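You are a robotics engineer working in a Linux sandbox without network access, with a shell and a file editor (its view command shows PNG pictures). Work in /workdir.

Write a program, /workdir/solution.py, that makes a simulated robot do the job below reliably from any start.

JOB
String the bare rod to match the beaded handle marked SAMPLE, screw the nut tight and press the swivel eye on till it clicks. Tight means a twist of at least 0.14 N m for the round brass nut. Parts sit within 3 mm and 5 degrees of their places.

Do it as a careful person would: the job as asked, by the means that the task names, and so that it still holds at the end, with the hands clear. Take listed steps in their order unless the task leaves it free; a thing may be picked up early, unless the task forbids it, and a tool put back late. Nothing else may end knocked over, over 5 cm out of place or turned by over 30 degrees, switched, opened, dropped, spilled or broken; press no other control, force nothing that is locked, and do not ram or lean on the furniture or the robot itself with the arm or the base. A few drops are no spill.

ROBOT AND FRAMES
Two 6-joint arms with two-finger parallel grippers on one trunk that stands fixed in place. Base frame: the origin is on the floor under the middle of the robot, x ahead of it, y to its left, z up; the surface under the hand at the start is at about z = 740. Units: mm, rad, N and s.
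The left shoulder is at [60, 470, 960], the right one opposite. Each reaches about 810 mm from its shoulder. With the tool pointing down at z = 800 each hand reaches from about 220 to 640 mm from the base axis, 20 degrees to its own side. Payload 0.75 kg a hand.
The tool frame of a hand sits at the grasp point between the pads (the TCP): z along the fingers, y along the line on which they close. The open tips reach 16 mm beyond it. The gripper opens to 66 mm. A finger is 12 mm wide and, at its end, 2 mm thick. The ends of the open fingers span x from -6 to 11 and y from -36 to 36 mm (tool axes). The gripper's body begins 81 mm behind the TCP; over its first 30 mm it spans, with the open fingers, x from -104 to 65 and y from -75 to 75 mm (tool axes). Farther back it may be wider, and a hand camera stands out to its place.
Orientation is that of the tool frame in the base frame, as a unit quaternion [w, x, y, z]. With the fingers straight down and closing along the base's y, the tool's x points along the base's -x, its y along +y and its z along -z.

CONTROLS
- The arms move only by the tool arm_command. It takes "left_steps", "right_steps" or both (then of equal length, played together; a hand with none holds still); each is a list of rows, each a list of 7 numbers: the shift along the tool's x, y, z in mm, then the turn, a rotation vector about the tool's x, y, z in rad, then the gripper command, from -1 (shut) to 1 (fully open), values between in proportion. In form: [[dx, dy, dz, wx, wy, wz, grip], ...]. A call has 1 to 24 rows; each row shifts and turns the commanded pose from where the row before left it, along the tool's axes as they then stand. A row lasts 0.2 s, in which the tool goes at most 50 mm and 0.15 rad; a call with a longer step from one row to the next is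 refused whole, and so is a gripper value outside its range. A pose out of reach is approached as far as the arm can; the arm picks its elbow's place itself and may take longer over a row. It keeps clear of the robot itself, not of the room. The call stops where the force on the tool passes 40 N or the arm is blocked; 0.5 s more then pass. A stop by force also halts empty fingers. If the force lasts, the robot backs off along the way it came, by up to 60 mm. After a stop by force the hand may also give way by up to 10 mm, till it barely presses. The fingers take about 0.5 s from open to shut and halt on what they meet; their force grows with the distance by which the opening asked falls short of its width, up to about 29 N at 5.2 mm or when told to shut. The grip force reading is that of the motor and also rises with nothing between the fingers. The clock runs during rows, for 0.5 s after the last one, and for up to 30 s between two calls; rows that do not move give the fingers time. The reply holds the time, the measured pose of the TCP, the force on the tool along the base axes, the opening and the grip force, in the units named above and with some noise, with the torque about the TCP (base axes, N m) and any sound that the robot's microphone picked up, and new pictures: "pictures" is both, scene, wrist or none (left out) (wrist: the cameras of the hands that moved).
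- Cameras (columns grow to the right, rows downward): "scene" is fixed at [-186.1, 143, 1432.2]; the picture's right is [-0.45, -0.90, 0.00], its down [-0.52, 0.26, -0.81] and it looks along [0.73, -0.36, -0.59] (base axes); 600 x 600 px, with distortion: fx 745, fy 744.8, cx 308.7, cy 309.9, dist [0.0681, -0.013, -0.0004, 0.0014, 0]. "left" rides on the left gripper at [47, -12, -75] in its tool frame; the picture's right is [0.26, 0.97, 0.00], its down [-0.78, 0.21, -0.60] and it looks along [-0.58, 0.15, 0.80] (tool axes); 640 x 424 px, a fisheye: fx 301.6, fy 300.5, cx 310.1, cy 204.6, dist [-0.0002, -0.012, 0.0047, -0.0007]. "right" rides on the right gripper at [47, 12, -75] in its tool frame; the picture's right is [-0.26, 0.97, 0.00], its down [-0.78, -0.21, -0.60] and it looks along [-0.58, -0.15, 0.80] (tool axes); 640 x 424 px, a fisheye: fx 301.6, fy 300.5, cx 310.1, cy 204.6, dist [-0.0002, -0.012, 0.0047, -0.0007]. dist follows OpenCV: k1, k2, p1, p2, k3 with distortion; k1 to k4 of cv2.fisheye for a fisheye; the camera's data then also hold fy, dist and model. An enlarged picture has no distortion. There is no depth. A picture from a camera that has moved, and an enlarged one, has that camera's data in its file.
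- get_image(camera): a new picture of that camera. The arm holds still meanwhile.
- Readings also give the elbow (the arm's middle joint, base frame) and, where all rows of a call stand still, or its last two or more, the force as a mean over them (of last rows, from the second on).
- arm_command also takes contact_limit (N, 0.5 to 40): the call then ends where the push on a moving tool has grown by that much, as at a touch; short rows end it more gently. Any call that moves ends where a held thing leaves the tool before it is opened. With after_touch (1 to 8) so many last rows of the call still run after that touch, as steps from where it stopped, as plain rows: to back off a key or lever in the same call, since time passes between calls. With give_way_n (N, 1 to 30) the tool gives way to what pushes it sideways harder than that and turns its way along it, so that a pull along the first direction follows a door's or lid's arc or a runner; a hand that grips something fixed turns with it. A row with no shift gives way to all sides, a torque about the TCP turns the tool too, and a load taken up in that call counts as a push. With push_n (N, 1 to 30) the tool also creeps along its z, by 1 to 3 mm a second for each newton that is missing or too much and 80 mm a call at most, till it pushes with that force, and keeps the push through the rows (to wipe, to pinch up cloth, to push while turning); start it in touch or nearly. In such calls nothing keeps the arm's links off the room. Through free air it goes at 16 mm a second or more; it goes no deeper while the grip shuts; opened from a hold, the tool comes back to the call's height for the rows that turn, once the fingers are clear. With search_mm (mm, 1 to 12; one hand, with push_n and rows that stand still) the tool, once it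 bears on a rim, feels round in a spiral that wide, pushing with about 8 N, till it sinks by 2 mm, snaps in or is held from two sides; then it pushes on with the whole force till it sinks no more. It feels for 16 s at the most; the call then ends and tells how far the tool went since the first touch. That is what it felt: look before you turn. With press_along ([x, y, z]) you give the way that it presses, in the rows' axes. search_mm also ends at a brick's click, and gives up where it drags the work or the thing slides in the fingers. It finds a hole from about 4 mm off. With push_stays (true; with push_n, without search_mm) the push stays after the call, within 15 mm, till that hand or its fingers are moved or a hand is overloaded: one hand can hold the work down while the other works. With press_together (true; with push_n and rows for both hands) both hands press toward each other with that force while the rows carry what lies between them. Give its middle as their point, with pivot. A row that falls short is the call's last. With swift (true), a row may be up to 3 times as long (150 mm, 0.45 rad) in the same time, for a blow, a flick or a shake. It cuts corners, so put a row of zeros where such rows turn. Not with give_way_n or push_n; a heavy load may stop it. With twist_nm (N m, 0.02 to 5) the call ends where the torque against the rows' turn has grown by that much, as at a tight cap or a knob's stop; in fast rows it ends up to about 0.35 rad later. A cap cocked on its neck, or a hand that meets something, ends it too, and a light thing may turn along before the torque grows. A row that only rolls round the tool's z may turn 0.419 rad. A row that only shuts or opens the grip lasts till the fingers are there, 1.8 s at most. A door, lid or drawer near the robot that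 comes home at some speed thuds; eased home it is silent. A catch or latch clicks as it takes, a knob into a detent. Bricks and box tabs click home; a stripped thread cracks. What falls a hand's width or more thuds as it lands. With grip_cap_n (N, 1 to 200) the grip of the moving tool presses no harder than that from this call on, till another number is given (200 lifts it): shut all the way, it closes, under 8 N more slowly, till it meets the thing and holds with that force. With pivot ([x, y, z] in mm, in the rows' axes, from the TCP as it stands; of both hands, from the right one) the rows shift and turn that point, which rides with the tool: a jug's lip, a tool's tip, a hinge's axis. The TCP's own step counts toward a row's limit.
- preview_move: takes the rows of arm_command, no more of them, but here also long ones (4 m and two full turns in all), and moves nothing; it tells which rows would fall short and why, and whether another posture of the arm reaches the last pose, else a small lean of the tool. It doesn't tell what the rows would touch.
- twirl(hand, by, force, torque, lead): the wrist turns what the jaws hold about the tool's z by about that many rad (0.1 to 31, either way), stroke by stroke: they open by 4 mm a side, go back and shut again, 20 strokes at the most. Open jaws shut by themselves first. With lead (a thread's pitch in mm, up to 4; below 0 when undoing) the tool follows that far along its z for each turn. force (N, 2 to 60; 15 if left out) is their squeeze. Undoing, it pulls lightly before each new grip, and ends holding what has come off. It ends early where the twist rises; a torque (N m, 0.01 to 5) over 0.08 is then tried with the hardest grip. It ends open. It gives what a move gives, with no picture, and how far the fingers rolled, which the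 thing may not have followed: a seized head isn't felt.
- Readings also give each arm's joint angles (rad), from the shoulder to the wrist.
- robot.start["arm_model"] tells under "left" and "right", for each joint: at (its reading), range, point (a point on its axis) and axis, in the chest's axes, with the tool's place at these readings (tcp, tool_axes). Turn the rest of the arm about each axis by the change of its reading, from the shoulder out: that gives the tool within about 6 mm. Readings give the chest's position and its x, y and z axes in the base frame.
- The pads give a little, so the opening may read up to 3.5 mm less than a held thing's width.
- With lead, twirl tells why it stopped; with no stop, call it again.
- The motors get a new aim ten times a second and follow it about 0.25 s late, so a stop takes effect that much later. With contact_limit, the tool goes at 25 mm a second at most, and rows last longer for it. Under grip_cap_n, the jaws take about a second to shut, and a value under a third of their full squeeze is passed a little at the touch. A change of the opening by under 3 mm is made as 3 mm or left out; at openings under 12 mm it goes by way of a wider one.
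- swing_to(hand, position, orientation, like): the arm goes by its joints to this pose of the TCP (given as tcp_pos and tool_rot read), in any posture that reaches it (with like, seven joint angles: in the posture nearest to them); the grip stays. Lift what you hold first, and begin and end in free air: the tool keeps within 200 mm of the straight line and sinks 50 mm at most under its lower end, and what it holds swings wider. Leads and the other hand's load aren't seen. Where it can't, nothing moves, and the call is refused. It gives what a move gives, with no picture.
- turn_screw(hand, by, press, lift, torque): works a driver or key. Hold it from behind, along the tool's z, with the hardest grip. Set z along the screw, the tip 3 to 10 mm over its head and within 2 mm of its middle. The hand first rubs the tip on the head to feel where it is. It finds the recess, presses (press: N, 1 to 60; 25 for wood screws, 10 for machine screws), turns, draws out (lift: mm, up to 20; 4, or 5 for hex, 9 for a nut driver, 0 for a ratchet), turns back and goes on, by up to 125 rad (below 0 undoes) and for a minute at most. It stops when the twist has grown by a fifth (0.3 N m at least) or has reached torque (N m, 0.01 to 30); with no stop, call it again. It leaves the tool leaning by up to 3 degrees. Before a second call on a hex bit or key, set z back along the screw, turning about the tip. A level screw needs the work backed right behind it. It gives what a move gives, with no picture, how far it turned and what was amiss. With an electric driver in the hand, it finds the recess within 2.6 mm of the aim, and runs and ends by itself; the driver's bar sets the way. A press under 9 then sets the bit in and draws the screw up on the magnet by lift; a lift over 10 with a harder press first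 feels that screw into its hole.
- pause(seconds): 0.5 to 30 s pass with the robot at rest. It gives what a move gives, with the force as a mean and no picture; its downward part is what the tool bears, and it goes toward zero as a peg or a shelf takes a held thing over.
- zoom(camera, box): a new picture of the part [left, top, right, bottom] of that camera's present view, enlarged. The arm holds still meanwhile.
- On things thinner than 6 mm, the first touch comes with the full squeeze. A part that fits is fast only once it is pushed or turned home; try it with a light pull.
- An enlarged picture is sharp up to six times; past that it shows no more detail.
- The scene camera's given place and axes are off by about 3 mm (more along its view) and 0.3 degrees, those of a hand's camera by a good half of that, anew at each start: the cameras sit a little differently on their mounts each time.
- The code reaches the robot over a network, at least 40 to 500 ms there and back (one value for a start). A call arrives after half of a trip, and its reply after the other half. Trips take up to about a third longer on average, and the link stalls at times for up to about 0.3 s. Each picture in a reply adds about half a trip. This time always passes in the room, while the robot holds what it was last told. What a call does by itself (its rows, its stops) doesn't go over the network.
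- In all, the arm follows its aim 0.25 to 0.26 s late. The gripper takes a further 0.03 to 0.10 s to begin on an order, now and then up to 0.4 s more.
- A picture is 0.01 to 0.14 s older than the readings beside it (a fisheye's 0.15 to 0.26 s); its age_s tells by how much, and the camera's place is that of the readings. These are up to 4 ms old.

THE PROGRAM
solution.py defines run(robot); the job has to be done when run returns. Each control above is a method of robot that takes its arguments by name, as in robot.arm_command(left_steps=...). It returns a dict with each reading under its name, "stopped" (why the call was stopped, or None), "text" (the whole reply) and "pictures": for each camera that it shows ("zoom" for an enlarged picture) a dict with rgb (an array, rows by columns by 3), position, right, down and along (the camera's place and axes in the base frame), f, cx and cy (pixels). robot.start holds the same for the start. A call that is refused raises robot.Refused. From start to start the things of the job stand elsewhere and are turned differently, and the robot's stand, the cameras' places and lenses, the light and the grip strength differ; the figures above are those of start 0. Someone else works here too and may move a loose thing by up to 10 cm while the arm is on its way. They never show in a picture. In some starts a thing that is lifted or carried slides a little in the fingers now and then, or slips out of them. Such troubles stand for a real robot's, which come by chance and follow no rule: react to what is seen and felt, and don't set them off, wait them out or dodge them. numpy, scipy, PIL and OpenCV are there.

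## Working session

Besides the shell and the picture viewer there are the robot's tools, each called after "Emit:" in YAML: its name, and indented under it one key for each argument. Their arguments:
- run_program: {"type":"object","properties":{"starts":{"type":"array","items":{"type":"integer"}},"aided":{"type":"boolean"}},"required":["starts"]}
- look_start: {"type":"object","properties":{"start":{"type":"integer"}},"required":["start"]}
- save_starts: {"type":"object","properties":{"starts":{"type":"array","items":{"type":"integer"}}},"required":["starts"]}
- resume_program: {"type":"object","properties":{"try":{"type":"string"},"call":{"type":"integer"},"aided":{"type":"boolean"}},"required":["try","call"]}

Start 0 reads:
t: 0.0
left_tcp_pos: [287.4, 20.9, 1070.3]
left_tool_rot: [-0.004, 0.004, 1.0, 0.007]
left_wrist_force: [1.3, -1.3, 0.9]
left_moment: [0.01, 0.01, 0.01]
left_opening: 66.0
left_gripper_force: 0.1
left_joint angles: [1.101, 0.628, 0.0, 0.595, 0.003, 1.936, 1.096]
left_elbow: [162.1, 270.0, 1168.1]
right_tcp_pos: [283.7, -348.0, 1078.0]
right_tool_rot: [-0.004, -0.001, 1.0, -0.002]
right_wrist_force: [0.2, 0.4, -0.1]
right_moment: [-0.01, 0.03, 0.0]
right_opening: 66.0
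right_gripper_force: 0.0
right_joint angles: [0.499, -0.337, 0.0, 1.857, 0.0, 1.632, 0.496]
right_elbow: [21.9, -490.1, 1262.9]
chest position: [0.1, -0.1, 960.0]
chest axes: [[1.0, 0.0, 0.0], [0.0, 1.0, 0.0], [0.0, 0.0, 1.0]]
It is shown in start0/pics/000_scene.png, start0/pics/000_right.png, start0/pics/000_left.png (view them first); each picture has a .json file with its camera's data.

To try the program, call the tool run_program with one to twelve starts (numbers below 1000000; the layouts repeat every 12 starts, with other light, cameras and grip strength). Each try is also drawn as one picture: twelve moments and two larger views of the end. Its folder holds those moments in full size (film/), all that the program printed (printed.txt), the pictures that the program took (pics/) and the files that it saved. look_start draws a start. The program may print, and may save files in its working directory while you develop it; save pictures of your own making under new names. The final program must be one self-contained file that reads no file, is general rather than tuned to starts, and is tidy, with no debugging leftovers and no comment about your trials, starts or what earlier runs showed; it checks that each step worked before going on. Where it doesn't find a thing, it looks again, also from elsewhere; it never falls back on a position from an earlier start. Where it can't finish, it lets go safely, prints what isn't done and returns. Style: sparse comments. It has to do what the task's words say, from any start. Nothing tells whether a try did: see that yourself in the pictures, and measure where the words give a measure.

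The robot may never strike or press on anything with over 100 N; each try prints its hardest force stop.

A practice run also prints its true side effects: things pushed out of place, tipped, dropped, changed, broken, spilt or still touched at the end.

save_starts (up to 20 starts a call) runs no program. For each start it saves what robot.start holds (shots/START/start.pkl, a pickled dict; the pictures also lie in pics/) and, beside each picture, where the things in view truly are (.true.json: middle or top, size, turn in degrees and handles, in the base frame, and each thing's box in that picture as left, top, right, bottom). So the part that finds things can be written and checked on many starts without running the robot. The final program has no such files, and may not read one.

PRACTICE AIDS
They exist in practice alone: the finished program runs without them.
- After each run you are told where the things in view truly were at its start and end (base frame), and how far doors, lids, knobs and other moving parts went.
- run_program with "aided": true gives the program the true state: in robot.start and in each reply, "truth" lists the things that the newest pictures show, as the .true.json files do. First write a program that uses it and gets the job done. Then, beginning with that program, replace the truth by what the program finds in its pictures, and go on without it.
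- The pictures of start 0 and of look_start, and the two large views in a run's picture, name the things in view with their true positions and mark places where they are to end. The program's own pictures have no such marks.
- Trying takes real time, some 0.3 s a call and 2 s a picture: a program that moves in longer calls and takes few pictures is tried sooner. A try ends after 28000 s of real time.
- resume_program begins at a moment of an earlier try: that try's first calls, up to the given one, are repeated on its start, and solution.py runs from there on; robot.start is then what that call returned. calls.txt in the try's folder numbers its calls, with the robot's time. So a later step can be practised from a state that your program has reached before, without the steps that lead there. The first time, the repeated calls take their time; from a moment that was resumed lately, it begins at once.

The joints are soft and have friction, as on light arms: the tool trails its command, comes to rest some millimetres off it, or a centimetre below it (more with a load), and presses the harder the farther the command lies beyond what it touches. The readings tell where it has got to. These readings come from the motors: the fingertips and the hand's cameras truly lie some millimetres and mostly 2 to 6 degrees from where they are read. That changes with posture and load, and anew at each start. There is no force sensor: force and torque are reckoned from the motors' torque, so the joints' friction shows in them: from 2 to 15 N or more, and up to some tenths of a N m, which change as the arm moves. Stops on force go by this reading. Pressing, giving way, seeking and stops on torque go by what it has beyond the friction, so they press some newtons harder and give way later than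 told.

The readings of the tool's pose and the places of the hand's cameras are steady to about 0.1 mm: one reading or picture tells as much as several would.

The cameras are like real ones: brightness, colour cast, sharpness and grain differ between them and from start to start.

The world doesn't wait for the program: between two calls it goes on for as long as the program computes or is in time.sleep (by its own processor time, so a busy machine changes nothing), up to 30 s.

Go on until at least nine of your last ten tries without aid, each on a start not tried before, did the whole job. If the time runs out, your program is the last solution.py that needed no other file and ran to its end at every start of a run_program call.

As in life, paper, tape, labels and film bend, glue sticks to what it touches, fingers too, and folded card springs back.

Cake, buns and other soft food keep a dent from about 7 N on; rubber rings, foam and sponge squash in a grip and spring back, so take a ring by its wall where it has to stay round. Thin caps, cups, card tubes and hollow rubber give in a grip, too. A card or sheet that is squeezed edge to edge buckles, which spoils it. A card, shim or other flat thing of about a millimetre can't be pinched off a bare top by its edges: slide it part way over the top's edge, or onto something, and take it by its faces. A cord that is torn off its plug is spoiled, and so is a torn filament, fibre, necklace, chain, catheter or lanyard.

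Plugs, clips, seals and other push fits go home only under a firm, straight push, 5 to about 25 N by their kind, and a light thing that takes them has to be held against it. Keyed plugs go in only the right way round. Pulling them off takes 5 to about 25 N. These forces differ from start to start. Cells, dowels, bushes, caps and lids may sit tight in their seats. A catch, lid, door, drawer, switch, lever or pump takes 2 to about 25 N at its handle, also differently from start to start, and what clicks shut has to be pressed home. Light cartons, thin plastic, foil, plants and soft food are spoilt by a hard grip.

```bash
cd /workdir && ls -laR . | head -50 && for f in start0/pics/*.json; do echo $f; cat $f; echo; done; nproc; free -g; python3 -c "import cv2, scipy, numpy; print(cv2.__version__, scipy.__version__, numpy.__version__)"; pip list 2>/dev/null
```

```text
.:
total 16
drwxr-xr-x  4 agent agent 4096 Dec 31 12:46 .
drwxr-xr-x 22 root  root  4096 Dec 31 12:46 ..
drwxr-xr-x  2 agent agent 4096 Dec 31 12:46 pics
drwxr-xr-x  3 agent agent 4096 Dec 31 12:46 start0

./pics:
total 8
drwxr-xr-x 2 agent agent 4096 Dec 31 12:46 .
drwxr-xr-x 4 agent agent 4096 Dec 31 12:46 ..

./start0:
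total 12
drwxr-xr-x 3 agent agent 4096 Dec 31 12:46 .
drwxr-xr-x 4 agent agent 4096 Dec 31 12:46 ..
drwxr-xr-x 2 agent agent 4096 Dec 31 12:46 pics

./start0/pics:
total 1248
drwxr-xr-x 2 agent agent   4096 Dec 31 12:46 .
drwxr-xr-x 3 agent agent   4096 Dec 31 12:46 ..
-rw-r--r-- 1 agent agent    269 Jan  1  1970 000_left.json
-rw-r--r-- 1 agent agent 394600 Jan  1  1970 000_left.png
-rw-r--r-- 1 agent agent    276 Jan  1  1970 000_right.json
-rw-r--r-- 1 agent agent 409917 Jan  1  1970 000_right.png
-rw-r--r-- 1 agent agent    276 Jan  1  1970 000_scene.json
-rw-r--r-- 1 agent agent 446329 Jan  1  1970 000_scene.png
start0/pics/000_left.json
{"position": [239.7, 8.0, 1146.8], "right": [-0.251, 0.9678, 0.0134], "down": [0.7821, 0.1947, 0.592], "along": [0.5704, 0.1591, -0.8058], "f": 301.6, "cx": 310.1, "cy": 204.6, "fy": 300.5, "dist": [-0.0002, -0.012, 0.0047, -0.0007], "model": "fisheye", "age_s": 0.235}
start0/pics/000_right.json
{"position": [237.5, -336.3, 1153.3], "right": [0.2534, 0.9674, -0.0092], "down": [0.7819, -0.1992, 0.5907], "along": [0.5696, -0.1569, -0.8068], "f": 301.6, "cx": 310.1, "cy": 204.6, "fy": 300.5, "dist": [-0.0002, -0.012, 0.0047, -0.0007], "model": "fisheye", "age_s": 0.232}
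start0/pics/000_scene.json
{"position": [-186.1, 143.0, 1432.2], "right": [-0.4459, -0.8951, 0.0], "down": [-0.5244, 0.2612, -0.8104], "along": [0.7254, -0.3613, -0.5859], "f": 745.0, "cx": 308.7, "cy": 309.9, "fy": 744.8, "dist": [0.0681, -0.013, -0.0004, 0.0014, 0], "model": "radial", "age_s": 0.103}
2
               total        used        free      shared  buff/cache   available
Mem:               3           0           3           0           0           3
Swap:              0           0           0
4.12.0 1.16.1 2.3.5
```

View /workdir/start0/pics/000_scene.png

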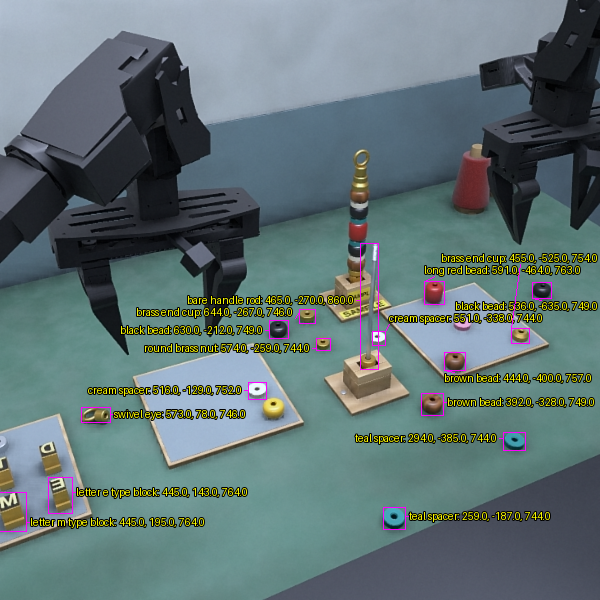

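View /workdir/start0/pics/000_right.png

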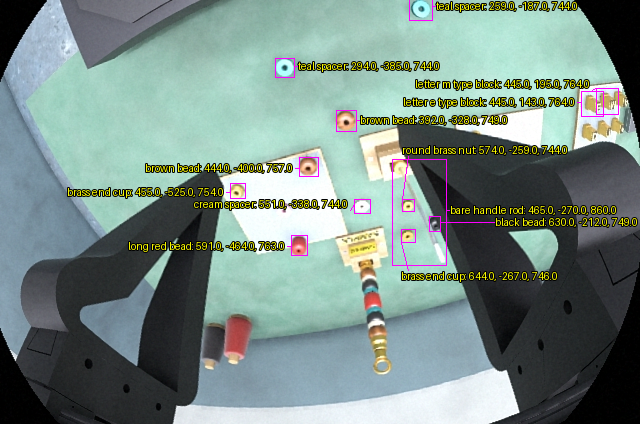

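View /workdir/start0/pics/000_left.png

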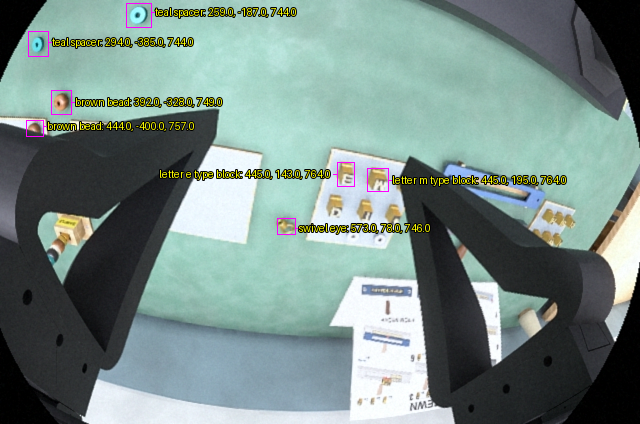

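Emit:
save_starts:
  starts: [0,1,2,3,4,5,6,7,8,9,10,11]

```text
shots/0: start.pkl, pics/000_scene.true.json, pics/000_right.true.json, pics/000_left.true.json
shots/1: start.pkl, pics/000_scene.true.json, pics/000_right.true.json, pics/000_left.true.json
shots/2: start.pkl, pics/000_scene.true.json, pics/000_right.true.json, pics/000_left.true.json
shots/3: start.pkl, pics/000_scene.true.json, pics/000_right.true.json, pics/000_left.true.json
shots/4: start.pkl, pics/000_scene.true.json, pics/000_right.true.json, pics/000_left.true.json
shots/5: start.pkl, pics/000_scene.true.json, pics/000_right.true.json, pics/000_left.true.json
shots/6: start.pkl, pics/000_scene.true.json, pics/000_right.true.json, pics/000_left.true.json
shots/7: start.pkl, pics/000_scene.true.json, pics/000_right.true.json, pics/000_left.true.json
shots/8: start.pkl, pics/000_scene.true.json, pics/000_right.true.json, pics/000_left.true.json
shots/9: start.pkl, pics/000_scene.true.json, pics/000_right.true.json, pics/000_left.true.json
shots/10: start.pkl, pics/000_scene.true.json, pics/000_right.true.json, pics/000_left.true.json
shots/11: start.pkl, pics/000_scene.true.json, pics/000_right.true.json, pics/000_left.true.json
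```

```bash
cd /workdir && ls -R . | head -60
```

```text
.:
pics
shots
start0

./pics:

./shots:
0
1
10
11
2
3
4
5
6
7
8
9

./shots/0:
pics
start.pkl

./shots/0/pics:
000_left.json
000_left.png
000_left.true.json
000_right.json
000_right.png
000_right.true.json
000_scene.json
000_scene.png
000_scene.true.json

./shots/1:
pics
start.pkl

./shots/1/pics:
000_left.json
000_left.png
000_left.true.json
000_right.json
000_right.png
000_right.true.json
000_scene.json
000_scene.png
000_scene.true.json

./shots/10:
pics
start.pkl

./shots/10/pics:
000_left.json
000_left.png
000_left.true.json
000_right.json
```

```bash
cd /workdir && cat shots/0/pics/000_scene.true.json; echo; python3 -c "
import pickle
d=pickle.load(open('shots/0/start.pkl','rb'))
for k,v in d.items():
    if k=='pictures':
        for c,p in v.items(): print(c,{a:(b if a!='rgb' else b.shape) for a,b in p.items()})
    else: print(k,repr(v))
"
```

```text
{"time_s": 0.0, "things": [{"name": "brass end cup", "centre": [644.0, -267.0, 746.0], "size": [24.0, 23.0, 12.0], "yaw": -97.0, "tilt": 0, "foot_top_z": [740.0, 752.0], "box": [299, 309, 315, 323]}, {"name": "brown bead", "centre": [392.0, -328.0, 749.0], "size": [28.0, 27.0, 18.0], "yaw": 155.0, "tilt": 0, "foot_top_z": [740.0, 758.0], "box": [421, 393, 443, 415]}, {"name": "cream spacer", "centre": [551.0, -338.0, 744.0], "size": [25.0, 24.0, 8.0], "yaw": 40.0, "tilt": 0, "foot_top_z": [740.0, 748.0], "box": [372, 331, 385, 345]}, {"name": "black bead", "centre": [630.0, -212.0, 749.0], "size": [28.0, 27.0, 18.0], "yaw": 133.0, "tilt": 0, "foot_top_z": [740.0, 758.0], "box": [269, 320, 288, 338]}, {"name": "teal spacer", "centre": [294.0, -385.0, 744.0], "size": [25.0, 24.0, 8.0], "yaw": -106.0, "tilt": 0, "foot_top_z": [740.0, 748.0], "box": [503, 432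, 525, 450]}, {"name": "long red bead", "centre": [591.0, -464.0, 763.0], "size": [28.0, 27.0, 30.0], "yaw": -78.0, "tilt": 0, "foot_top_z": [748.0, 778.0], "box": [424, 281, 444, 304]}, {"name": "teal spacer", "centre": [259.0, -187.0, 744.0], "size": [25.0, 24.0, 8.0], "yaw": -104.0, "tilt": 0, "foot_top_z": [740.0, 748.0], "box": [383, 507, 405, 529]}, {"name": "black bead", "centre": [536.0, -635.0, 749.0], "size": [28.0, 27.0, 18.0], "yaw": -150.0, "tilt": 0, "foot_top_z": [740.0, 758.0], "box": [532, 282, 551, 298]}, {"name": "cream spacer", "centre": [516.0, -129.0, 752.0], "size": [25.0, 24.0, 8.0], "yaw": -31.0, "tilt": 0, "foot_top_z": [748.0, 756.0], "box": [248, 382, 266, 399]}, {"name": "brown bead", "centre": [444.0, -400.0, 757.0], "size": [28.0, 27.0, 18.0], "yaw": -37.0, "tilt": 0, "foot_top_z": [748.0, 766.0], "box": [444, 352, 465, 370]}, {"name": "brass end cup", "centre": [455.0, -525.0, 754.0], "size": [24.0, 23.0, 12.0], "yaw": 90.0, "tilt": 180, "foot_top_z": [748.0, 760.0], "box": [511, 328, 529, 343]}, {"name": "round brass nut", "centre": [574.0, -259.0, 744.0], "size": [20.0, 19.0, 9.0], "yaw": -22.0, "tilt": 0, "foot_top_z": [740.0, 749.0], "box": [316, 338, 330, 350]}, {"name": "swivel eye", "centre": [573.0, 78.0, 746.0], "size": [26.0, 15.0, 38.0], "yaw": 134.0, "tilt": 103, "foot_top_z": [734.0, 758.0], "box": [81, 407, 110, 422]}, {"name": "bare handle rod", "centre": [465.0, -270.0, 860.0], "size": [26.0, 20.0, 224.0], "yaw": -90.0, "tilt": 0, "foot_top_z": [748.0, 972.0], "box": [360, 243, 378, 369]}, {"name": "letter e type block", "centre": [445.0, 143.0, 764.0], "size": [16.0, 27.0, 32.0], "yaw": -90.0, "tilt": 0, "foot_top_z": [748.0, 780.0], "box": [48, 477, 72, 513]}, {"name": "letter m type block", "centre": [445.0, 195.0, 764.0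], "size": [20.0, 27.0, 32.0], "yaw": -90.0, "tilt": 0, "foot_top_z": [748.0, 780.0], "box": [-2, 492, 26, 531]}]}
stopped None
text 't: 0.0\nleft_tcp_pos: [287.4, 20.9, 1070.3]\nleft_tool_rot: [-0.004, 0.004, 1.0, 0.007]\nleft_wrist_force: [1.3, -1.3, 0.9]\nleft_moment: [0.01, 0.01, 0.01]\nleft_opening: 66.0\nleft_gripper_force: 0.1\nleft_joint angles: [1.101, 0.628, 0.0, 0.595, 0.003, 1.936, 1.096]\nleft_elbow: [162.1, 270.0, 1168.1]\nright_tcp_pos: [283.7, -348.0, 1078.0]\nright_tool_rot: [-0.004, -0.001, 1.0, -0.002]\nright_wrist_force: [0.2, 0.4, -0.1]\nright_moment: [-0.01, 0.03, 0.0]\nright_opening: 66.0\nright_gripper_force: 0.0\nright_joint angles: [0.499, -0.337, 0.0, 1.857, 0.0, 1.632, 0.496]\nright_elbow: [21.9, -490.1, 1262.9]\nchest position: [0.1, -0.1, 960.0]\nchest axes: [[1.0, 0.0, 0.0], [0.0, 1.0, 0.0], [0.0, 0.0, 1.0]]'
t 0.0
left_tcp_pos [287.4, 20.9, 1070.3]
left_tool_rot [-0.004, 0.004, 1.0, 0.007]
left_wrist_force [1.3, -1.3, 0.9]
left_moment [0.01, 0.01, 0.01]
left_opening 66.0
left_gripper_force 0.1
left_joint angles [1.101, 0.628, 0.0, 0.595, 0.003, 1.936, 1.096]
left_elbow [162.1, 270.0, 1168.1]
right_tcp_pos [283.7, -348.0, 1078.0]
right_tool_rot [-0.004, -0.001, 1.0, -0.002]
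right_wrist_force [0.2, 0.4, -0.1]
right_moment [-0.01, 0.03, 0.0]
right_opening 66.0
right_gripper_force 0.0
right_joint angles [0.499, -0.337, 0.0, 1.857, 0.0, 1.632, 0.496]
right_elbow [21.9, -490.1, 1262.9]
chest position [0.1, -0.1, 960.0]
chest axes [[1.0, 0.0, 0.0], [0.0, 1.0, 0.0], [0.0, 0.0, 1.0]]
scene {'position': array([-186.1,  143. , 1432.2]), 'right': array([-0.4459, -0.8951,  0.    ]), 'down': array([-0.5244,  0.2612, -0.8104]), 'along': array([ 0.7254, -0.3613, -0.5859]), 'f': 745.0, 'cx': 308.7, 'cy': 309.9, 'fy': 744.8, 'dist': array([ 0.0681, -0.013 , -0.0004,  0.0014,  0.    ]), 'model': 'radial', 'age_s': 0.103, 'rgb': (600, 600, 3)}
right {'position': array([ 237.5, -336.3, 1153.3]), 'right': array([ 0.2534,  0.9674, -0.0092]), 'down': array([ 0.7819, -0.1992,  0.5907]), 'along': array([ 0.5696, -0.1569, -0.8068]), 'f': 301.6, 'cx': 310.1, 'cy': 204.6, 'fy': 300.5, 'dist': array([-0.0002, -0.012 ,  0.0047, -0.0007]), 'model': 'fisheye', 'age_s': 0.232, 'rgb': (424, 640, 3)}
left {'position': array([ 239.7,    8. , 1146.8]), 'right': array([-0.251 ,  0.9678,  0.0134]), 'down': array([0.7821, 0.1947, 0.592 ]), 'along': array([ 0.5704,  0.1591, -0.8058]), 'f': 301.6, 'cx': 310.1, 'cy': 204.6, 'fy': 300.5, 'dist': array([-0.0002, -0.012 ,  0.0047, -0.0007]), 'model': 'fisheye', 'age_s': 0.235, 'rgb': (424, 640, 3)}
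arm_model {'left': {'at': [1.1013, 0.62762, 0.0, 0.59463, 0.00279, 1.93557, 1.09519], 'range': [[-3.05433, 3.05433], [-1.81514, 1.22173], [0.0, 0.0], [0.03491, 3.10669], [-3.05433, 3.05433], [-1.8326, 2.19911], [-3.05433, 3.05433]], 'point': [[60.0, 470.0, -48.1], [60.0, 470.0, 0.0], [60.0, 470.0, 0.0], [161.5, 269.9, 207.9], [246.6, 102.3, 276.2], [289.1, 18.5, 310.3], [288.1, 19.9, 205.6]], 'axis': [[0.0, 0.0, -1.0], [0.8918, 0.4525, 0.0], [0.0, 0.0, 0.0], [0.8918, 0.4525, 0.0], [-0.4253, 0.8381, -0.3416], [0.8922, 0.4517, -0.0025], [0.0095, -0.0132, 0.9999]], 'slides': [False, False, False, False, False, False, False], 'tcp': [287.3, 21.1, 110.6], 'tool_axes': [[-0.9999, 0.0061, 0.0088], [0.0062, 0.9999, 0.0132], [-0.0087, 0.0132, -0.9999]]}, 'right': {'at': [0.49882, -0.33632, 0.0, 1.8579, 0.00035, 1.63136, 0.49655], 'range': [[-3.05433, 3.05433], [-1.81514, 1.22173], [0.0, 0.0], [0.03491, 3.10669], [-3.05433, 3.05433], [-1.8326, 2.19911], [-3.05433, 3.05433]], 'point': [[60.0, -470.0, -48.0], [60.0, -470.0, 0.0], [60.0, -470.0, 0.0], [22.4, -490.5, 302.8], [197.9, -394.9, 312.7], [285.6, -347.1, 317.6], [284.5, -347.7, 212.9]], 'axis': [[0.0, 0.0, 1.0], [-0.4784, 0.8781, 0.0], [0.0, 0.0, 0.0], [-0.4784, 0.8781, 0.0], [0.8771, 0.4778, 0.0492], [-0.4784, 0.8781, 0.0003], [-0.0101, -0.0052, -0.9999]], 'slides': [False, False, False, False, False, False, False], 'tcp': [283.6, -348.1, 117.9], 'tool_axes': [[-1.0, -0.0015, 0.0093], [-0.0016, 1.0, -0.0051], [-0.0093, -0.0052, -0.9999]]}}
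```

```bash
cd /workdir && mkdir -p tmp && python3 -c "
from PIL import Image
for g in range(2):
    W=Image.new('RGB',(1800,1200))
    for i in range(6):
        W.paste(Image.open(f'shots/{g*6+i}/pics/000_scene.png'),((i%3)*600,(i//3)*600))
    W.save(f'tmp/sc{g}.png')
"
```

```text
(no output)
```

View /workdir/tmp/sc0.png

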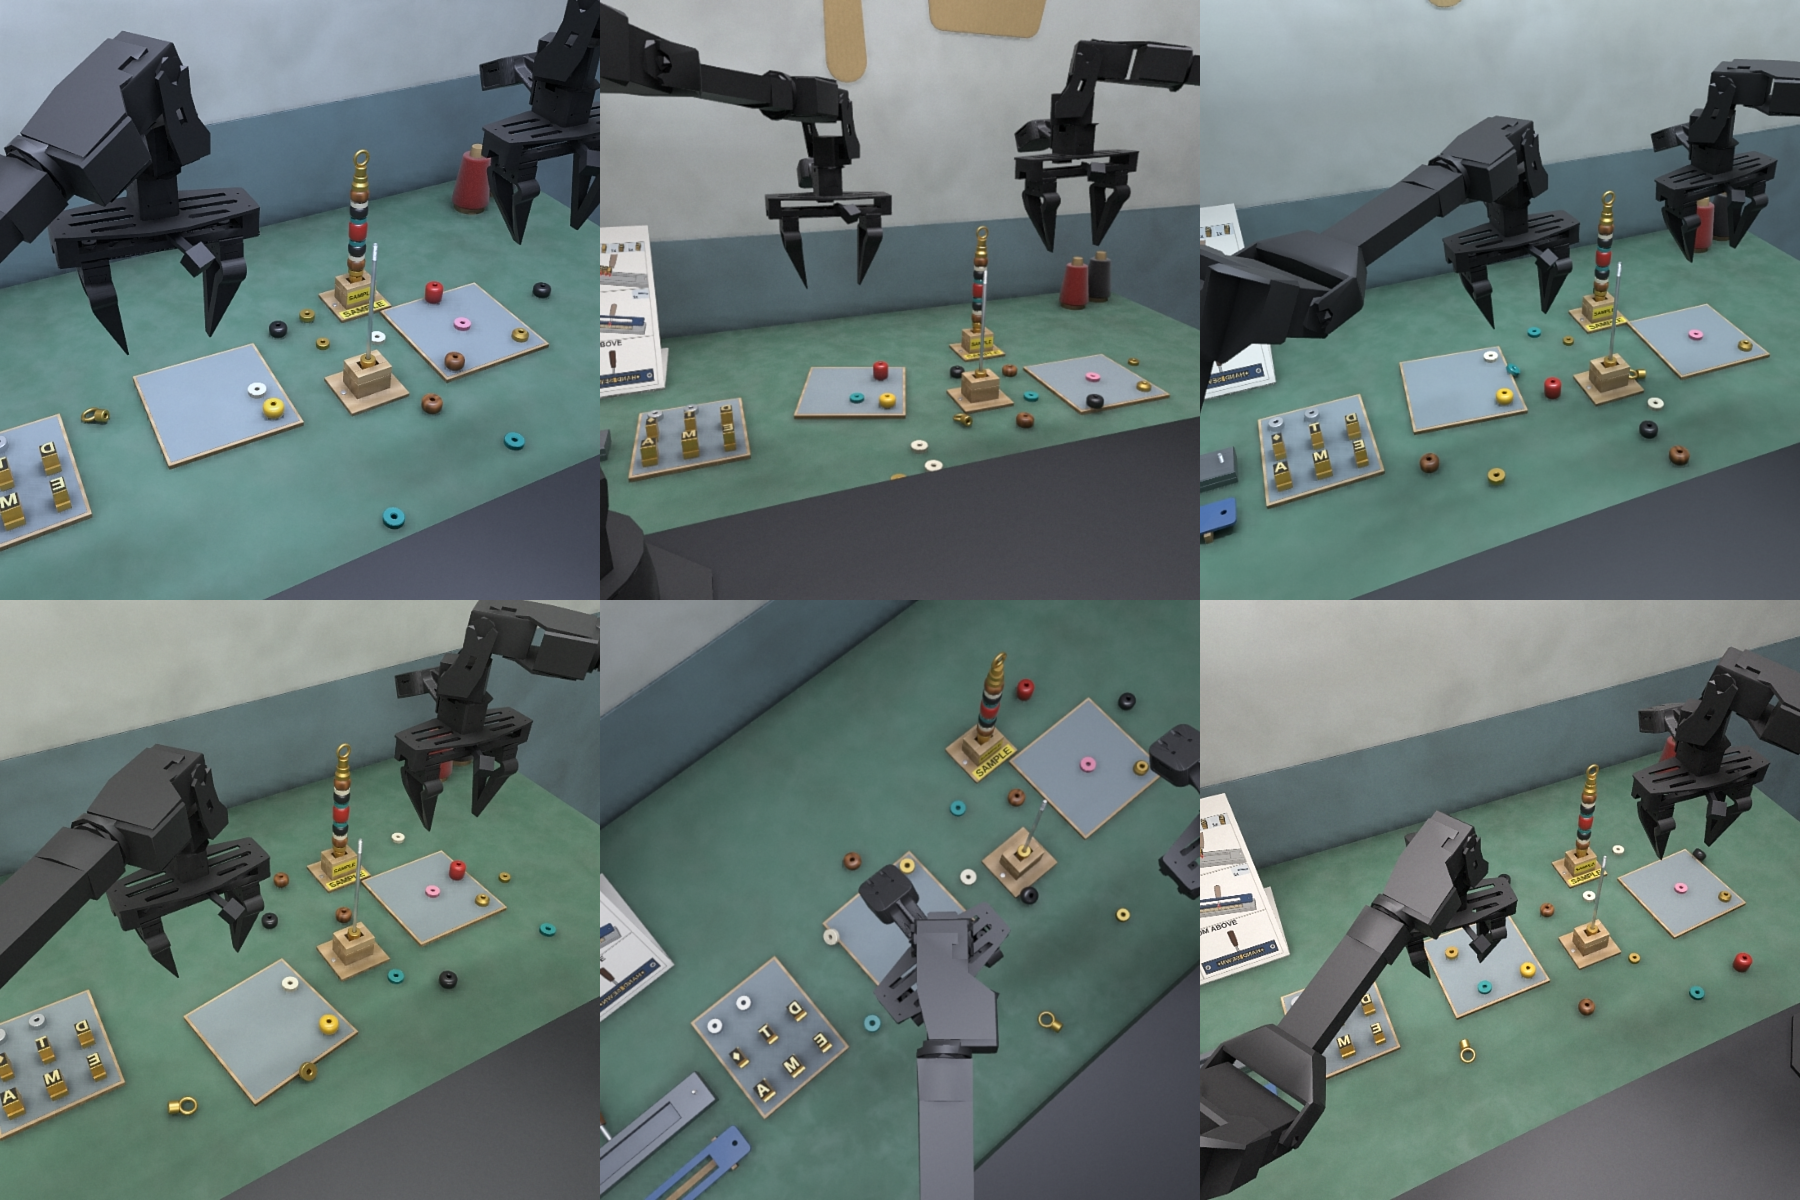

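View /workdir/tmp/sc1.png

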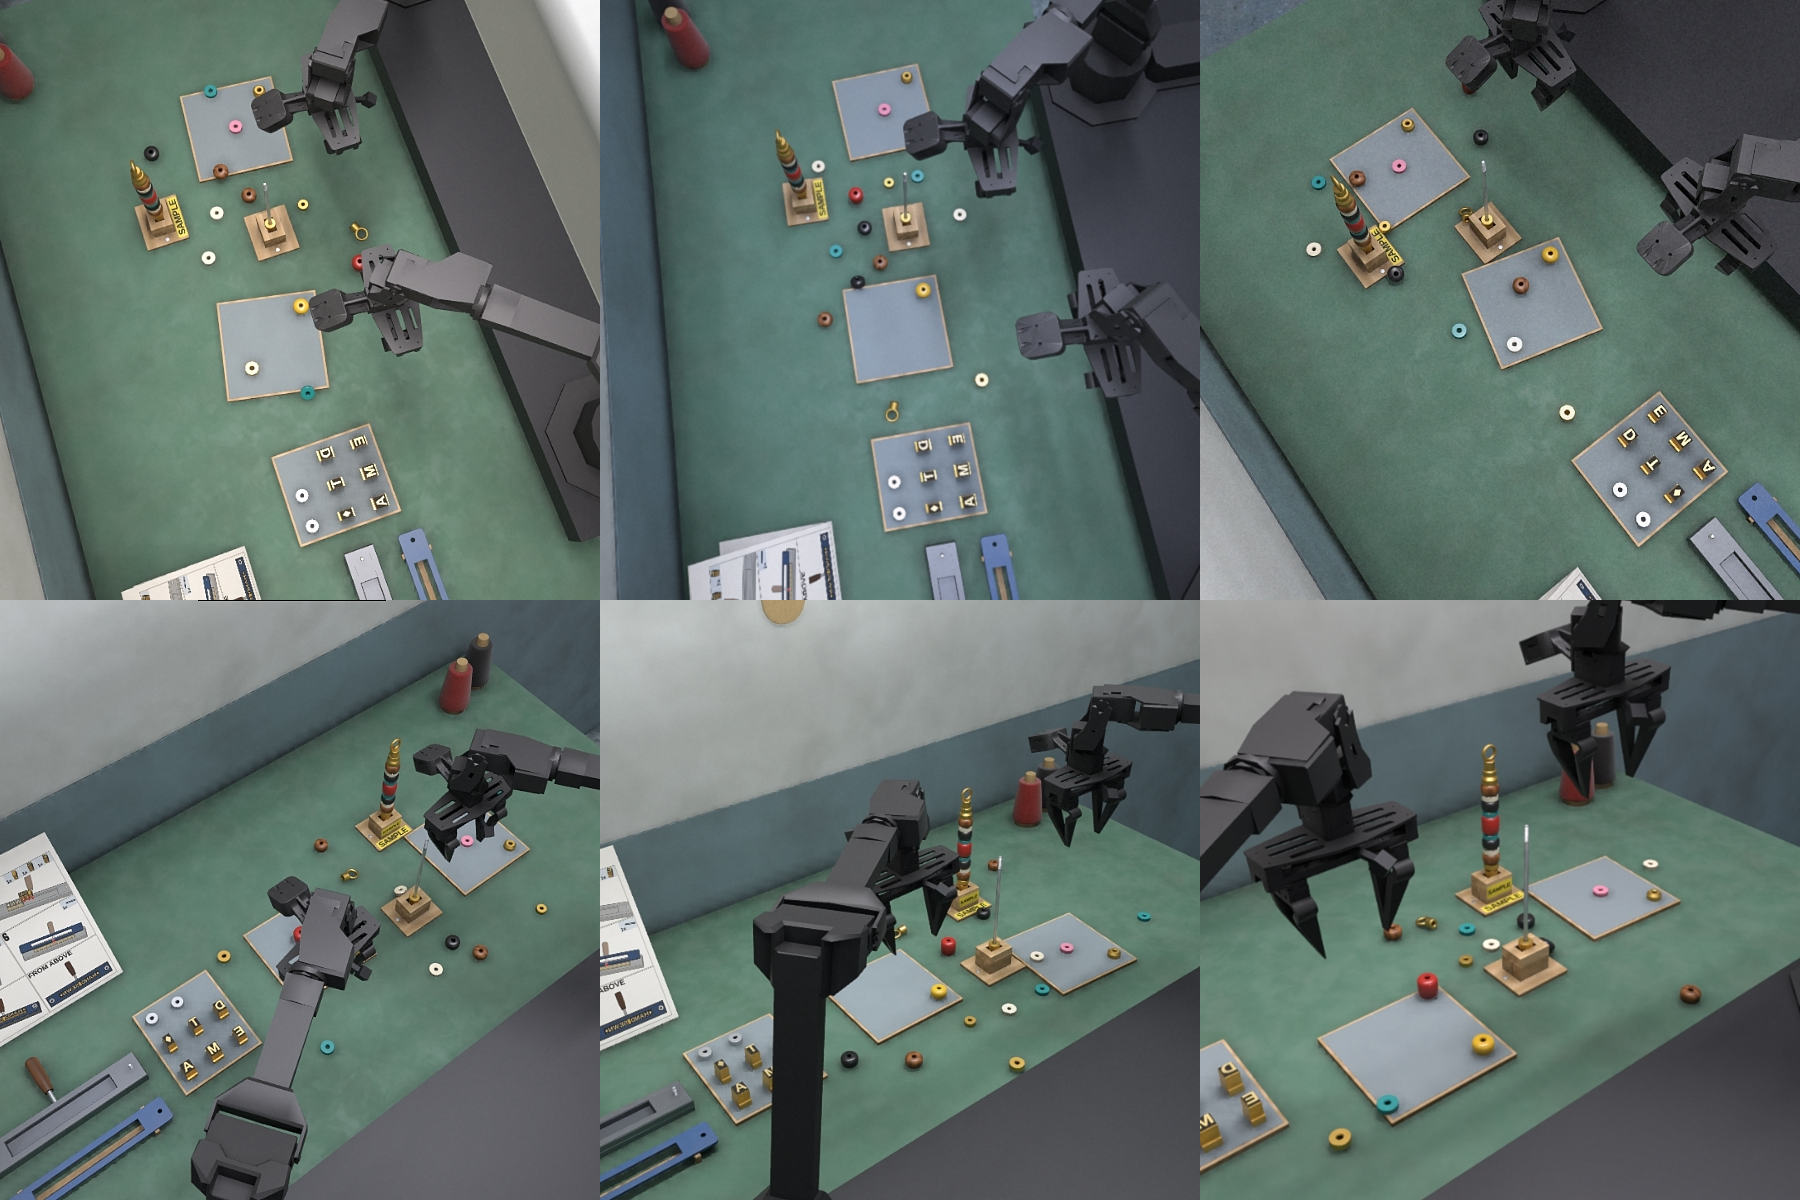

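```bash
cd /workdir && cat > tmp/tab.py <<'E'
import json,pickle
for s in range(12):
    d=pickle.load(open(f'shots/{s}/start.pkl','rb'))
    T={}
    for c in ('scene','left','right'):
        for t in json.load(open(f'shots/{s}/pics/000_{c}.true.json'))['things']:
            T[(t['name'],tuple(t['centre']))]=t
    p=d['pictures']['scene']
    print('==',s,'L',d['left_tcp_pos'],'R',d['right_tcp_pos'],'cam',p['position'],p['f'],'chest',d['chest position'], d['arm_model']['right']['point'][1])
    print('  '+'; '.join(f"{k[0].replace('brass ','').replace(' bead','').replace(' spacer','')} {int(k[1][0])},{int(k[1][1])},{int(k[1][2])}"+(f" t{T[k]['tilt']}" if T[k]['tilt'] else '')+(f" y{T[k]['yaw']:.0f}" if 'eye' in k[0] or 'rod' in k[0] else '') for k in sorted(T) if 'letter' not in k[0]))
E
python3 tmp/tab.py
```

```text
== 0 L [287.4, 20.9, 1070.3] R [283.7, -348.0, 1078.0] cam [-186.1  143.  1432.2] 745.0 chest [0.1, -0.1, 960.0] [60.0, -470.0, 0.0]
  bare handle rod 465,-270,860 y-90; black 536,-635,749; black 630,-212,749; end cup 455,-525,754 t180; end cup 644,-267,746; brown 392,-328,749; brown 444,-400,757; cream 516,-129,752; cream 551,-338,744; long red 591,-464,763; round nut 574,-259,744; swivel eye 573,78,746 t103 y134; teal 259,-187,744; teal 294,-385,744
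== 1 L [368.2, 197.0, 1018.0] R [275.0, -87.0, 1065.5] cam [-326.4  338.6 1218.4] 573.6 chest [0.2, -0.0, 960.2] [60.0, -470.0, 0.0]
  bare handle rod 465,-70,860 y-90; black 370,-233,757; black 559,-70,749; end cup 283,138,746; end cup 395,-352,754 t180; brown 365,-100,749; brown 533,-165,749; cream 303,81,744; cream 357,82,744; long red 584,72,763; round nut 498,-417,744; swivel eye 408,-11,746 t103 y95; teal 439,-155,744; teal 517,134,752; yellow 483,91,757
== 2 L [348.7, 50.5, 1016.0] R [350.8, -225.1, 1042.2] cam [-232.9  289.3 1411.8] 627.4 chest [0.0, -0.3, 960.0] [60.0, -470.0, 0.0]
  bare handle rod 465,-170,860 y-90; black 342,-168,749; black 730,-302,749; end cup 343,77,746; end cup 456,-440,754 t180; brown 280,-179,749; brown 402,155,749; cream 391,-213,744; cream 599,-13,752; long red 477,-74,755; round nut 600,-165,744; swivel eye 466,-219,749 t85 y165; teal 553,-36,750 t35; teal 649,-118,744; yellow 486,7,757
== 3 L [338.0, 99.1, 1017.4] R [356.7, -216.9, 1070.2] cam [-104.8  226.  1494.9] 633.1 chest [0.1, 0.2, 959.8] [60.0, -470.0, 0.0]
  bare handle rod 465,-170,860 y-90; bead board 405,8,744; black 344,-265,749; black 592,-85,749; end cup 309,0,750 t50; end cup 455,-425,754 t180; brown 543,-201,749; brown 675,-150,749; cream 451,-50,752; cream 680,-408,744; long red 530,-429,763; round nut 488,-506,744; swivel eye 345,163,746 t103 y-15; teal 354,-477,744; teal 391,-202,744
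== 4 L [370.4, 192.2, 1017.6] R [272.3, -95.0, 1087.6] cam [ 273.1  329.5 1861.4] 746.9 chest [0.1, -0.0, 959.9] [60.0, -470.0, 0.0]
  bead board 500,139,744; black 414,-41,752 t25; black 557,-395,749 t180; end cup 455,-325,754 t180; end cup 572,72,754; brown 548,-139,749; brown 636,131,749; cream 498,9,744; cream 561,233,750 t40; long red 681,-279,755; round nut 298,-131,744; swivel eye 252,68,746 t103 y103; teal 420,270,744; teal 597,-57,744; yellow 441,77,757
== 5 L [351.3, 27.0, 1015.6] R [321.7, -267.4, 1124.2] cam [ -65.8  150.8 1598.8] 574.8 chest [0.2, -0.0, 960.0] [60.0, -470.0, 0.0]
  black 570,-600,753 t39; black 682,-195,749; end cup 451,-570,754 t180; end cup 550,-27,754; brown 349,-194,749; brown 573,-237,749; cream 572,-333,744; cream 663,-459,744; long red 308,-491,755; round nut 403,-328,744; swivel eye 361,23,746 t103 y-96; teal 294,-384,744; teal 458,-52,752
== 6 L [364.4, 203.3, 1018.2] R [337.2, -101.1, 1017.0] cam [ 563.6  430.7 2170.2] 817.8 chest [0.1, 0.1, 959.9] [60.0, -470.0, 0.0]
  bare handle rod 465,-70,860 y-90; black 284,132,749; black 628,-290,749; end cup 398,-344,754 t180; end cup 578,161,754; brown 482,-151,749; brown 517,-210,757; cream 549,-139,744; cream 589,-61,744; long red 334,42,755; round nut 393,-102,744; swivel eye 312,-18,746 t103 y-152; teal 486,-375,752; teal 499,233,750 t37; yellow 460,84,757
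== 7 L [282.0, 61.5, 1062.0] R [355.0, -219.6, 1044.0] cam [ 530.3  149.6 1842.3] 600.1 chest [0.1, -0.1, 960.1] [60.0, -470.0, 0.0]
  bare handle rod 465,-270,860 y-90; black 544,-280,749; black 573,-173,753 t38; end cup 379,47,746; end cup 409,-583,754 t180; brown 526,-205,749; brown 644,-113,749; cream 357,-276,744; cream 614,-424,744; long red 550,-345,755; round nut 482,-366,744; swivel eye 548,76,746 t103 y158; teal 424,-370,744; teal 606,-244,744; yellow 455,-135,757
== 8 L [333.4, 116.4, 1017.0] R [362.7, -206.1, 1017.9] cam [ 749.   267.1 1827.7] 693.7 chest [0.1, -0.0, 959.9] [60.0, -470.0, 0.0]
  bare handle rod 465,-170,860 y-90; black 364,-327,749; black 635,-200,752 t26; end cup 455,-425,754 t180; end cup 554,157,746; brown 483,-54,757; brown 588,-386,757; cream 552,20,752; cream 720,-323,744; long red 316,-427,755; round nut 601,-282,752; swivel eye 475,-220,750 t120 y-29; teal 609,-56,744; teal 645,-428,744; yellow 410,-68,757
== 9 L [341.0, 90.1, 1017.0] R [402.7, -227.6, 1017.7] cam [ -52.3  423.8 2038.8] 791.5 chest [0.0, 0.0, 960.0] [60.0, -470.0, 0.0]
  bare handle rod 465,-220,860 y-90; black 364,-233,749; end cup 461,-475,754 t180; end cup 596,126,746; brown 318,-259,749; brown 691,-173,749; cream 342,-172,744; cream 510,-231,749 t28; finished sample handle 650,-305,875; long red 540,-10,763; round nut 318,-420,744; swivel eye 601,-177,746 t103 y-2; teal 341,81,744; yellow 462,-76,757
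== 10 L [332.3, 118.3, 1018.0] R [349.4, -229.0, 1054.5] cam [-371.6  664.1 1659.8] 817.8 chest [-0.0, -0.1, 960.1] [60.0, -470.0, 0.0]
  bare handle rod 465,-170,860 y-90; black 420,173,749; black 595,-263,749; end cup 254,-28,746; end cup 349,-361,754 t180; brown 358,94,749; brown 718,-404,749; cream 358,-109,744; cream 427,-243,752; long red 547,-133,755; pink 412,-305,752; round nut 375,-37,744; swivel eye 650,-91,746 t103 y175; teal 361,-191,744; teal 399,-509,744
== 11 L [349.4, 45.0, 1015.9] R [325.1, -261.9, 1093.0] cam [-240.8  331.1 1447.7] 817.8 chest [0.0, 0.0, 960.0] [60.0, -470.0, 0.0]
  bead board 430,-62,744; black 482,-322,753 t38; black 553,-345,749; end cup 357,85,746; end cup 475,-546,754 t180; brown 278,-401,749; brown 657,-172,749; cream 541,-269,744; cream 555,-625,744; long red 502,-130,763; round nut 534,-217,744; swivel eye 653,-229,746 t103 y98; teal 364,20,752; teal 598,-266,744; yellow 369,-121,757
```

```bash
cd /workdir && cat > solution.py <<'E'
import numpy as np, cv2, pickle
from scipy.spatial.transform import Rotation as Rot

def project(p, X):
    d = np.asarray(X, float) - p['position']
    c = np.array([d @ p['right'], d @ p['down'], d @ p['along']])
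    x, y = c[0] / c[2], c[1] / c[2]
    k = p.get('dist')
    if p.get('model') == 'fisheye':
        r = np.hypot(x, y); t = np.arctan(r)
        s = t * (1 + k[0]*t**2 + k[1]*t**4 + k[2]*t**6 + k[3]*t**8) / r
    elif k is not None:
        r2 = x*x + y*y; s = 1 + k[0]*r2 + k[1]*r2*r2
    else:
        s = 1
    return np.array([p['f']*x*s + p['cx'], p.get('fy', p['f'])*y*s + p['cy']])

def pose(r, h):
    q = r[h + '_tool_rot']
    return np.array(r[h + '_tcp_pos']), Rot.from_quat([q[1], q[2], q[3], q[0]]).as_matrix()

def rows(p0, R0, p1, R1, g, n):
    w = Rot.from_matrix(R0.T @ R1).as_rotvec() / n
    out = []; R = R0
    for i in range(n):
        out.append([*(R.T @ (p1 - p0) / n), *w, g]); R = R @ Rot.from_rotvec(w).as_matrix()
    return [[float(x) for x in r] for r in out]

def tool(az, tilt):
    return Rot.from_euler('z', az).as_matrix() @ Rot.from_euler('y', -tilt).as_matrix() @ np.diag([-1., 1, -1])

def run(robot):
    s = robot.start
    print([a for a in dir(robot) if not a.startswith('_')])
    print(s.keys())
    sc = s['pictures']['scene']
    def z(cam, pic, X, half):
        u = project(pic, X)
        r = robot.zoom(camera=cam, box=[int(u[0]-half), int(u[1]-half), int(u[0]+half), int(u[1]+half)])
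        print(r['text']); print({k: (v if k != 'rgb' else v.shape) for k, v in r['pictures']['zoom'].items()}, list(r.keys()))
    z('scene', sc, [650, -355, 900], 80)
    z('scene', sc, [465, -270, 960], 25)
    p, R = pose(s, 'right')
    r = robot.arm_command(right_steps=rows(p, R, np.array([430., -290, 1000]), tool(0.45, 0.8), 1, 12), pictures='both')
    print(r['text']); print(r.get('truth'))
    z('right', r['pictures']['right'], [465, -270, 960], 60)
    z('right', r['pictures']['right'], [465, -270, 790], 40)
    z('right', r['pictures']['right'], [574, -259, 744], 30)
    z('right', r['pictures']['right'], [644, -267, 746], 30)
    r = robot.arm_command(right_steps=[[0,0,0,0,0,0,-1]], pictures='wrist')
    print(r['text'])
    r = robot.arm_command(right_steps=[[0,0,0,0,0,0,-0.2]], pictures='wrist')
    print(r['text'])
    r = robot.preview_move(right_steps=[[0,0,400,0,0,0,1]])
    print(r)
E
```

```text
(no output)
```

Emit:
run_program:
  starts: [0]
  aided: true

```text
start 0: the program crashed; ended at 4 s after 5 calls; force stops 0; side effects: none; picture: runs/002_start0/film.png
truly, at the start (base frame, mm): brass end cup middle [644.0, -267.0, 746.0], turned -97.0 degrees; brown bead middle [392.0, -328.0, 749.0], turned 155.0 degrees; cream spacer middle [551.0, -338.0, 744.0], turned 40.0 degrees; black bead middle [630.0, -212.0, 749.0], turned 133.0 degrees; teal spacer middle [294.0, -385.0, 744.0], turned -106.0 degrees; long red bead middle [591.0, -464.0, 763.0], turned -78.0 degrees; teal spacer middle [259.0, -187.0, 744.0], turned -104.0 degrees; black bead middle [536.0, -635.0, 749.0], turned -150.0 degrees; cream spacer middle [516.0, -129.0, 752.0], turned -31.0 degrees; brown bead middle [444.0, -400.0, 757.0], turned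 -37.0 degrees; brass end cup middle [455.0, -525.0, 754.0], turned 90.0 degrees; round brass nut middle [574.0, -259.0, 744.0], turned -22.0 degrees; swivel eye middle [573.0, 78.0, 746.0], turned 134.0 degrees; bare handle rod middle [465.0, -270.0, 860.0], turned -90.0 degrees; letter e type block middle [445.0, 143.0, 764.0], turned -90.0 degrees; letter m type block middle [445.0, 195.0, 764.0], turned -90.0 degrees
truly, at the end (base frame, mm): brass end cup middle [644.0, -267.0, 746.0], turned -97.0 degrees; brown bead middle [392.0, -328.0, 749.0], turned 155.0 degrees; cream spacer middle [551.0, -338.0, 744.0], turned 40.0 degrees; black bead middle [630.0, -212.0, 749.0], turned 133.0 degrees; teal spacer middle [294.0, -385.0, 744.0], turned -106.0 degrees; long red bead middle [591.0, -464.0, 763.0], turned -78.0 degrees; teal spacer middle [259.0, -187.0, 744.0], turned -104.0 degrees; black bead middle [536.0, -635.0, 749.0], turned -150.0 degrees; cream spacer middle [516.0, -129.0, 752.0], turned -31.0 degrees; brown bead middle [444.0, -400.0, 757.0], turned -37.0 degrees; brass end cup middle [455.0, -525.0, 754.0], turned 90.0 degrees; round brass nut middle [574.0, -259.0, 744.0], turned -22.0 degrees; swivel eye middle [573.0, 78.0, 746.0], turned 134.0 degrees; bare handle rod middle [465.0, -270.0, 860.0], turned -90.0 degrees; finished sample handle middle [650.0, -355.0, 875.0], turned -90.0 degrees; yellow bead middle [469.0, -132.0, 757.0], turned 88.0 degrees
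p_z': [740.0, 748.0]}, {'name': 'black bead', 'centre': [536.0, -635.0, 749.0], 'size': [28.0, 27.0, 18.0], 'yaw': -150.0, 'tilt': 0, 'foot_top_z': [740.0, 758.0]}, {'name': 'cream spacer', 'centre': [516.0, -129.0, 752.0], 'size': [25.0, 24.0, 8.0], 'yaw': -31.0, 'tilt': 0, 'foot_top_z': [748.0, 756.0]}, {'name': 'brown bead', 'centre': [444.0, -400.0, 757.0], 'size': [28.0, 27.0, 18.0], 'yaw': -37.0, 'tilt': 0, 'foot_top_z': [748.0, 766.0]}, {'name': 'brass end cup', 'centre': [455.0, -525.0, 754.0], 'size': [24.0, 23.0, 12.0], 'yaw': 90.0, 'tilt': 180, 'foot_top_z': [748.0, 760.0]}, {'name': 'round brass nut', 'centre': [574.0, -259.0, 744.0], 'size': [20.0, 19.0, 9.0], 'yaw': -22.0, 'tilt': 0, 'foot_top_z': [740.0, 749.0]}, {'name': 'swivel eye', 'centre': [573.0, 78.0, 746.0], 'size': [26.0, 15.0, 38.0], 'yaw': 134.0, 'tilt': 103, 'foot_top_z': [734.0, 758.0]}, {'name': 'bare handle rod', 'centre': [465.0, -270.0, 860.0], 'size': [26.0, 20.0, 224.0], 'yaw': -90.0, 'tilt': 0, 'foot_top_z': [748.0, 972.0]}, {'name': 'finished sample handle', 'centre': [650.0, -355.0, 875.0], 'size': [27.0, 27.0, 253.0], 'yaw': -90.0, 'tilt': 0, 'foot_top_z': [748.0, 1002.0]}, {'name': 'yellow bead', 'centre': [469.0, -132.0, 757.0], 'size': [28.0, 27.0, 18.0], 'yaw': 88.0, 'tilt': 0, 'foot_top_z': [748.0, 766.0]}]
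4.59 times; it has an f, cx and cy of its own
{'position': array([ 346.7, -317.3, 1021.3]), 'right': array([-0.2591,  0.9485,  0.1822]), 'down': array([ 0.1877, -0.1355,  0.9729]), 'along': array([ 0.9474,  0.2862, -0.1429]), 'f': 1385.4, 'cx': 293.8, 'cy': 804.5, 'age_s': 0.23, 'rgb': (640, 640, 3)} ['stopped', 'text', '4.59 times; it has an f, cx and cy of its own', 'truth', 'pictures']
Traceback (most recent call last):
  File "solution.py", line 47, in run
    z('right', r['pictures']['right'], [465, -270, 790], 40)
    ~^^^^^^^^^^^^^^^^^^^^^^^^^^^^^^^^^^^^^^^^^^^^^^^^^^^^^^^
  File "solution.py", line 39, in z
    r = robot.zoom(camera=cam, box=[int(u[0]-half), int(u[1]-half), int(u[0]+half), int(u[1]+half)])
Refused: -109 is not a number from 0 to 424
```

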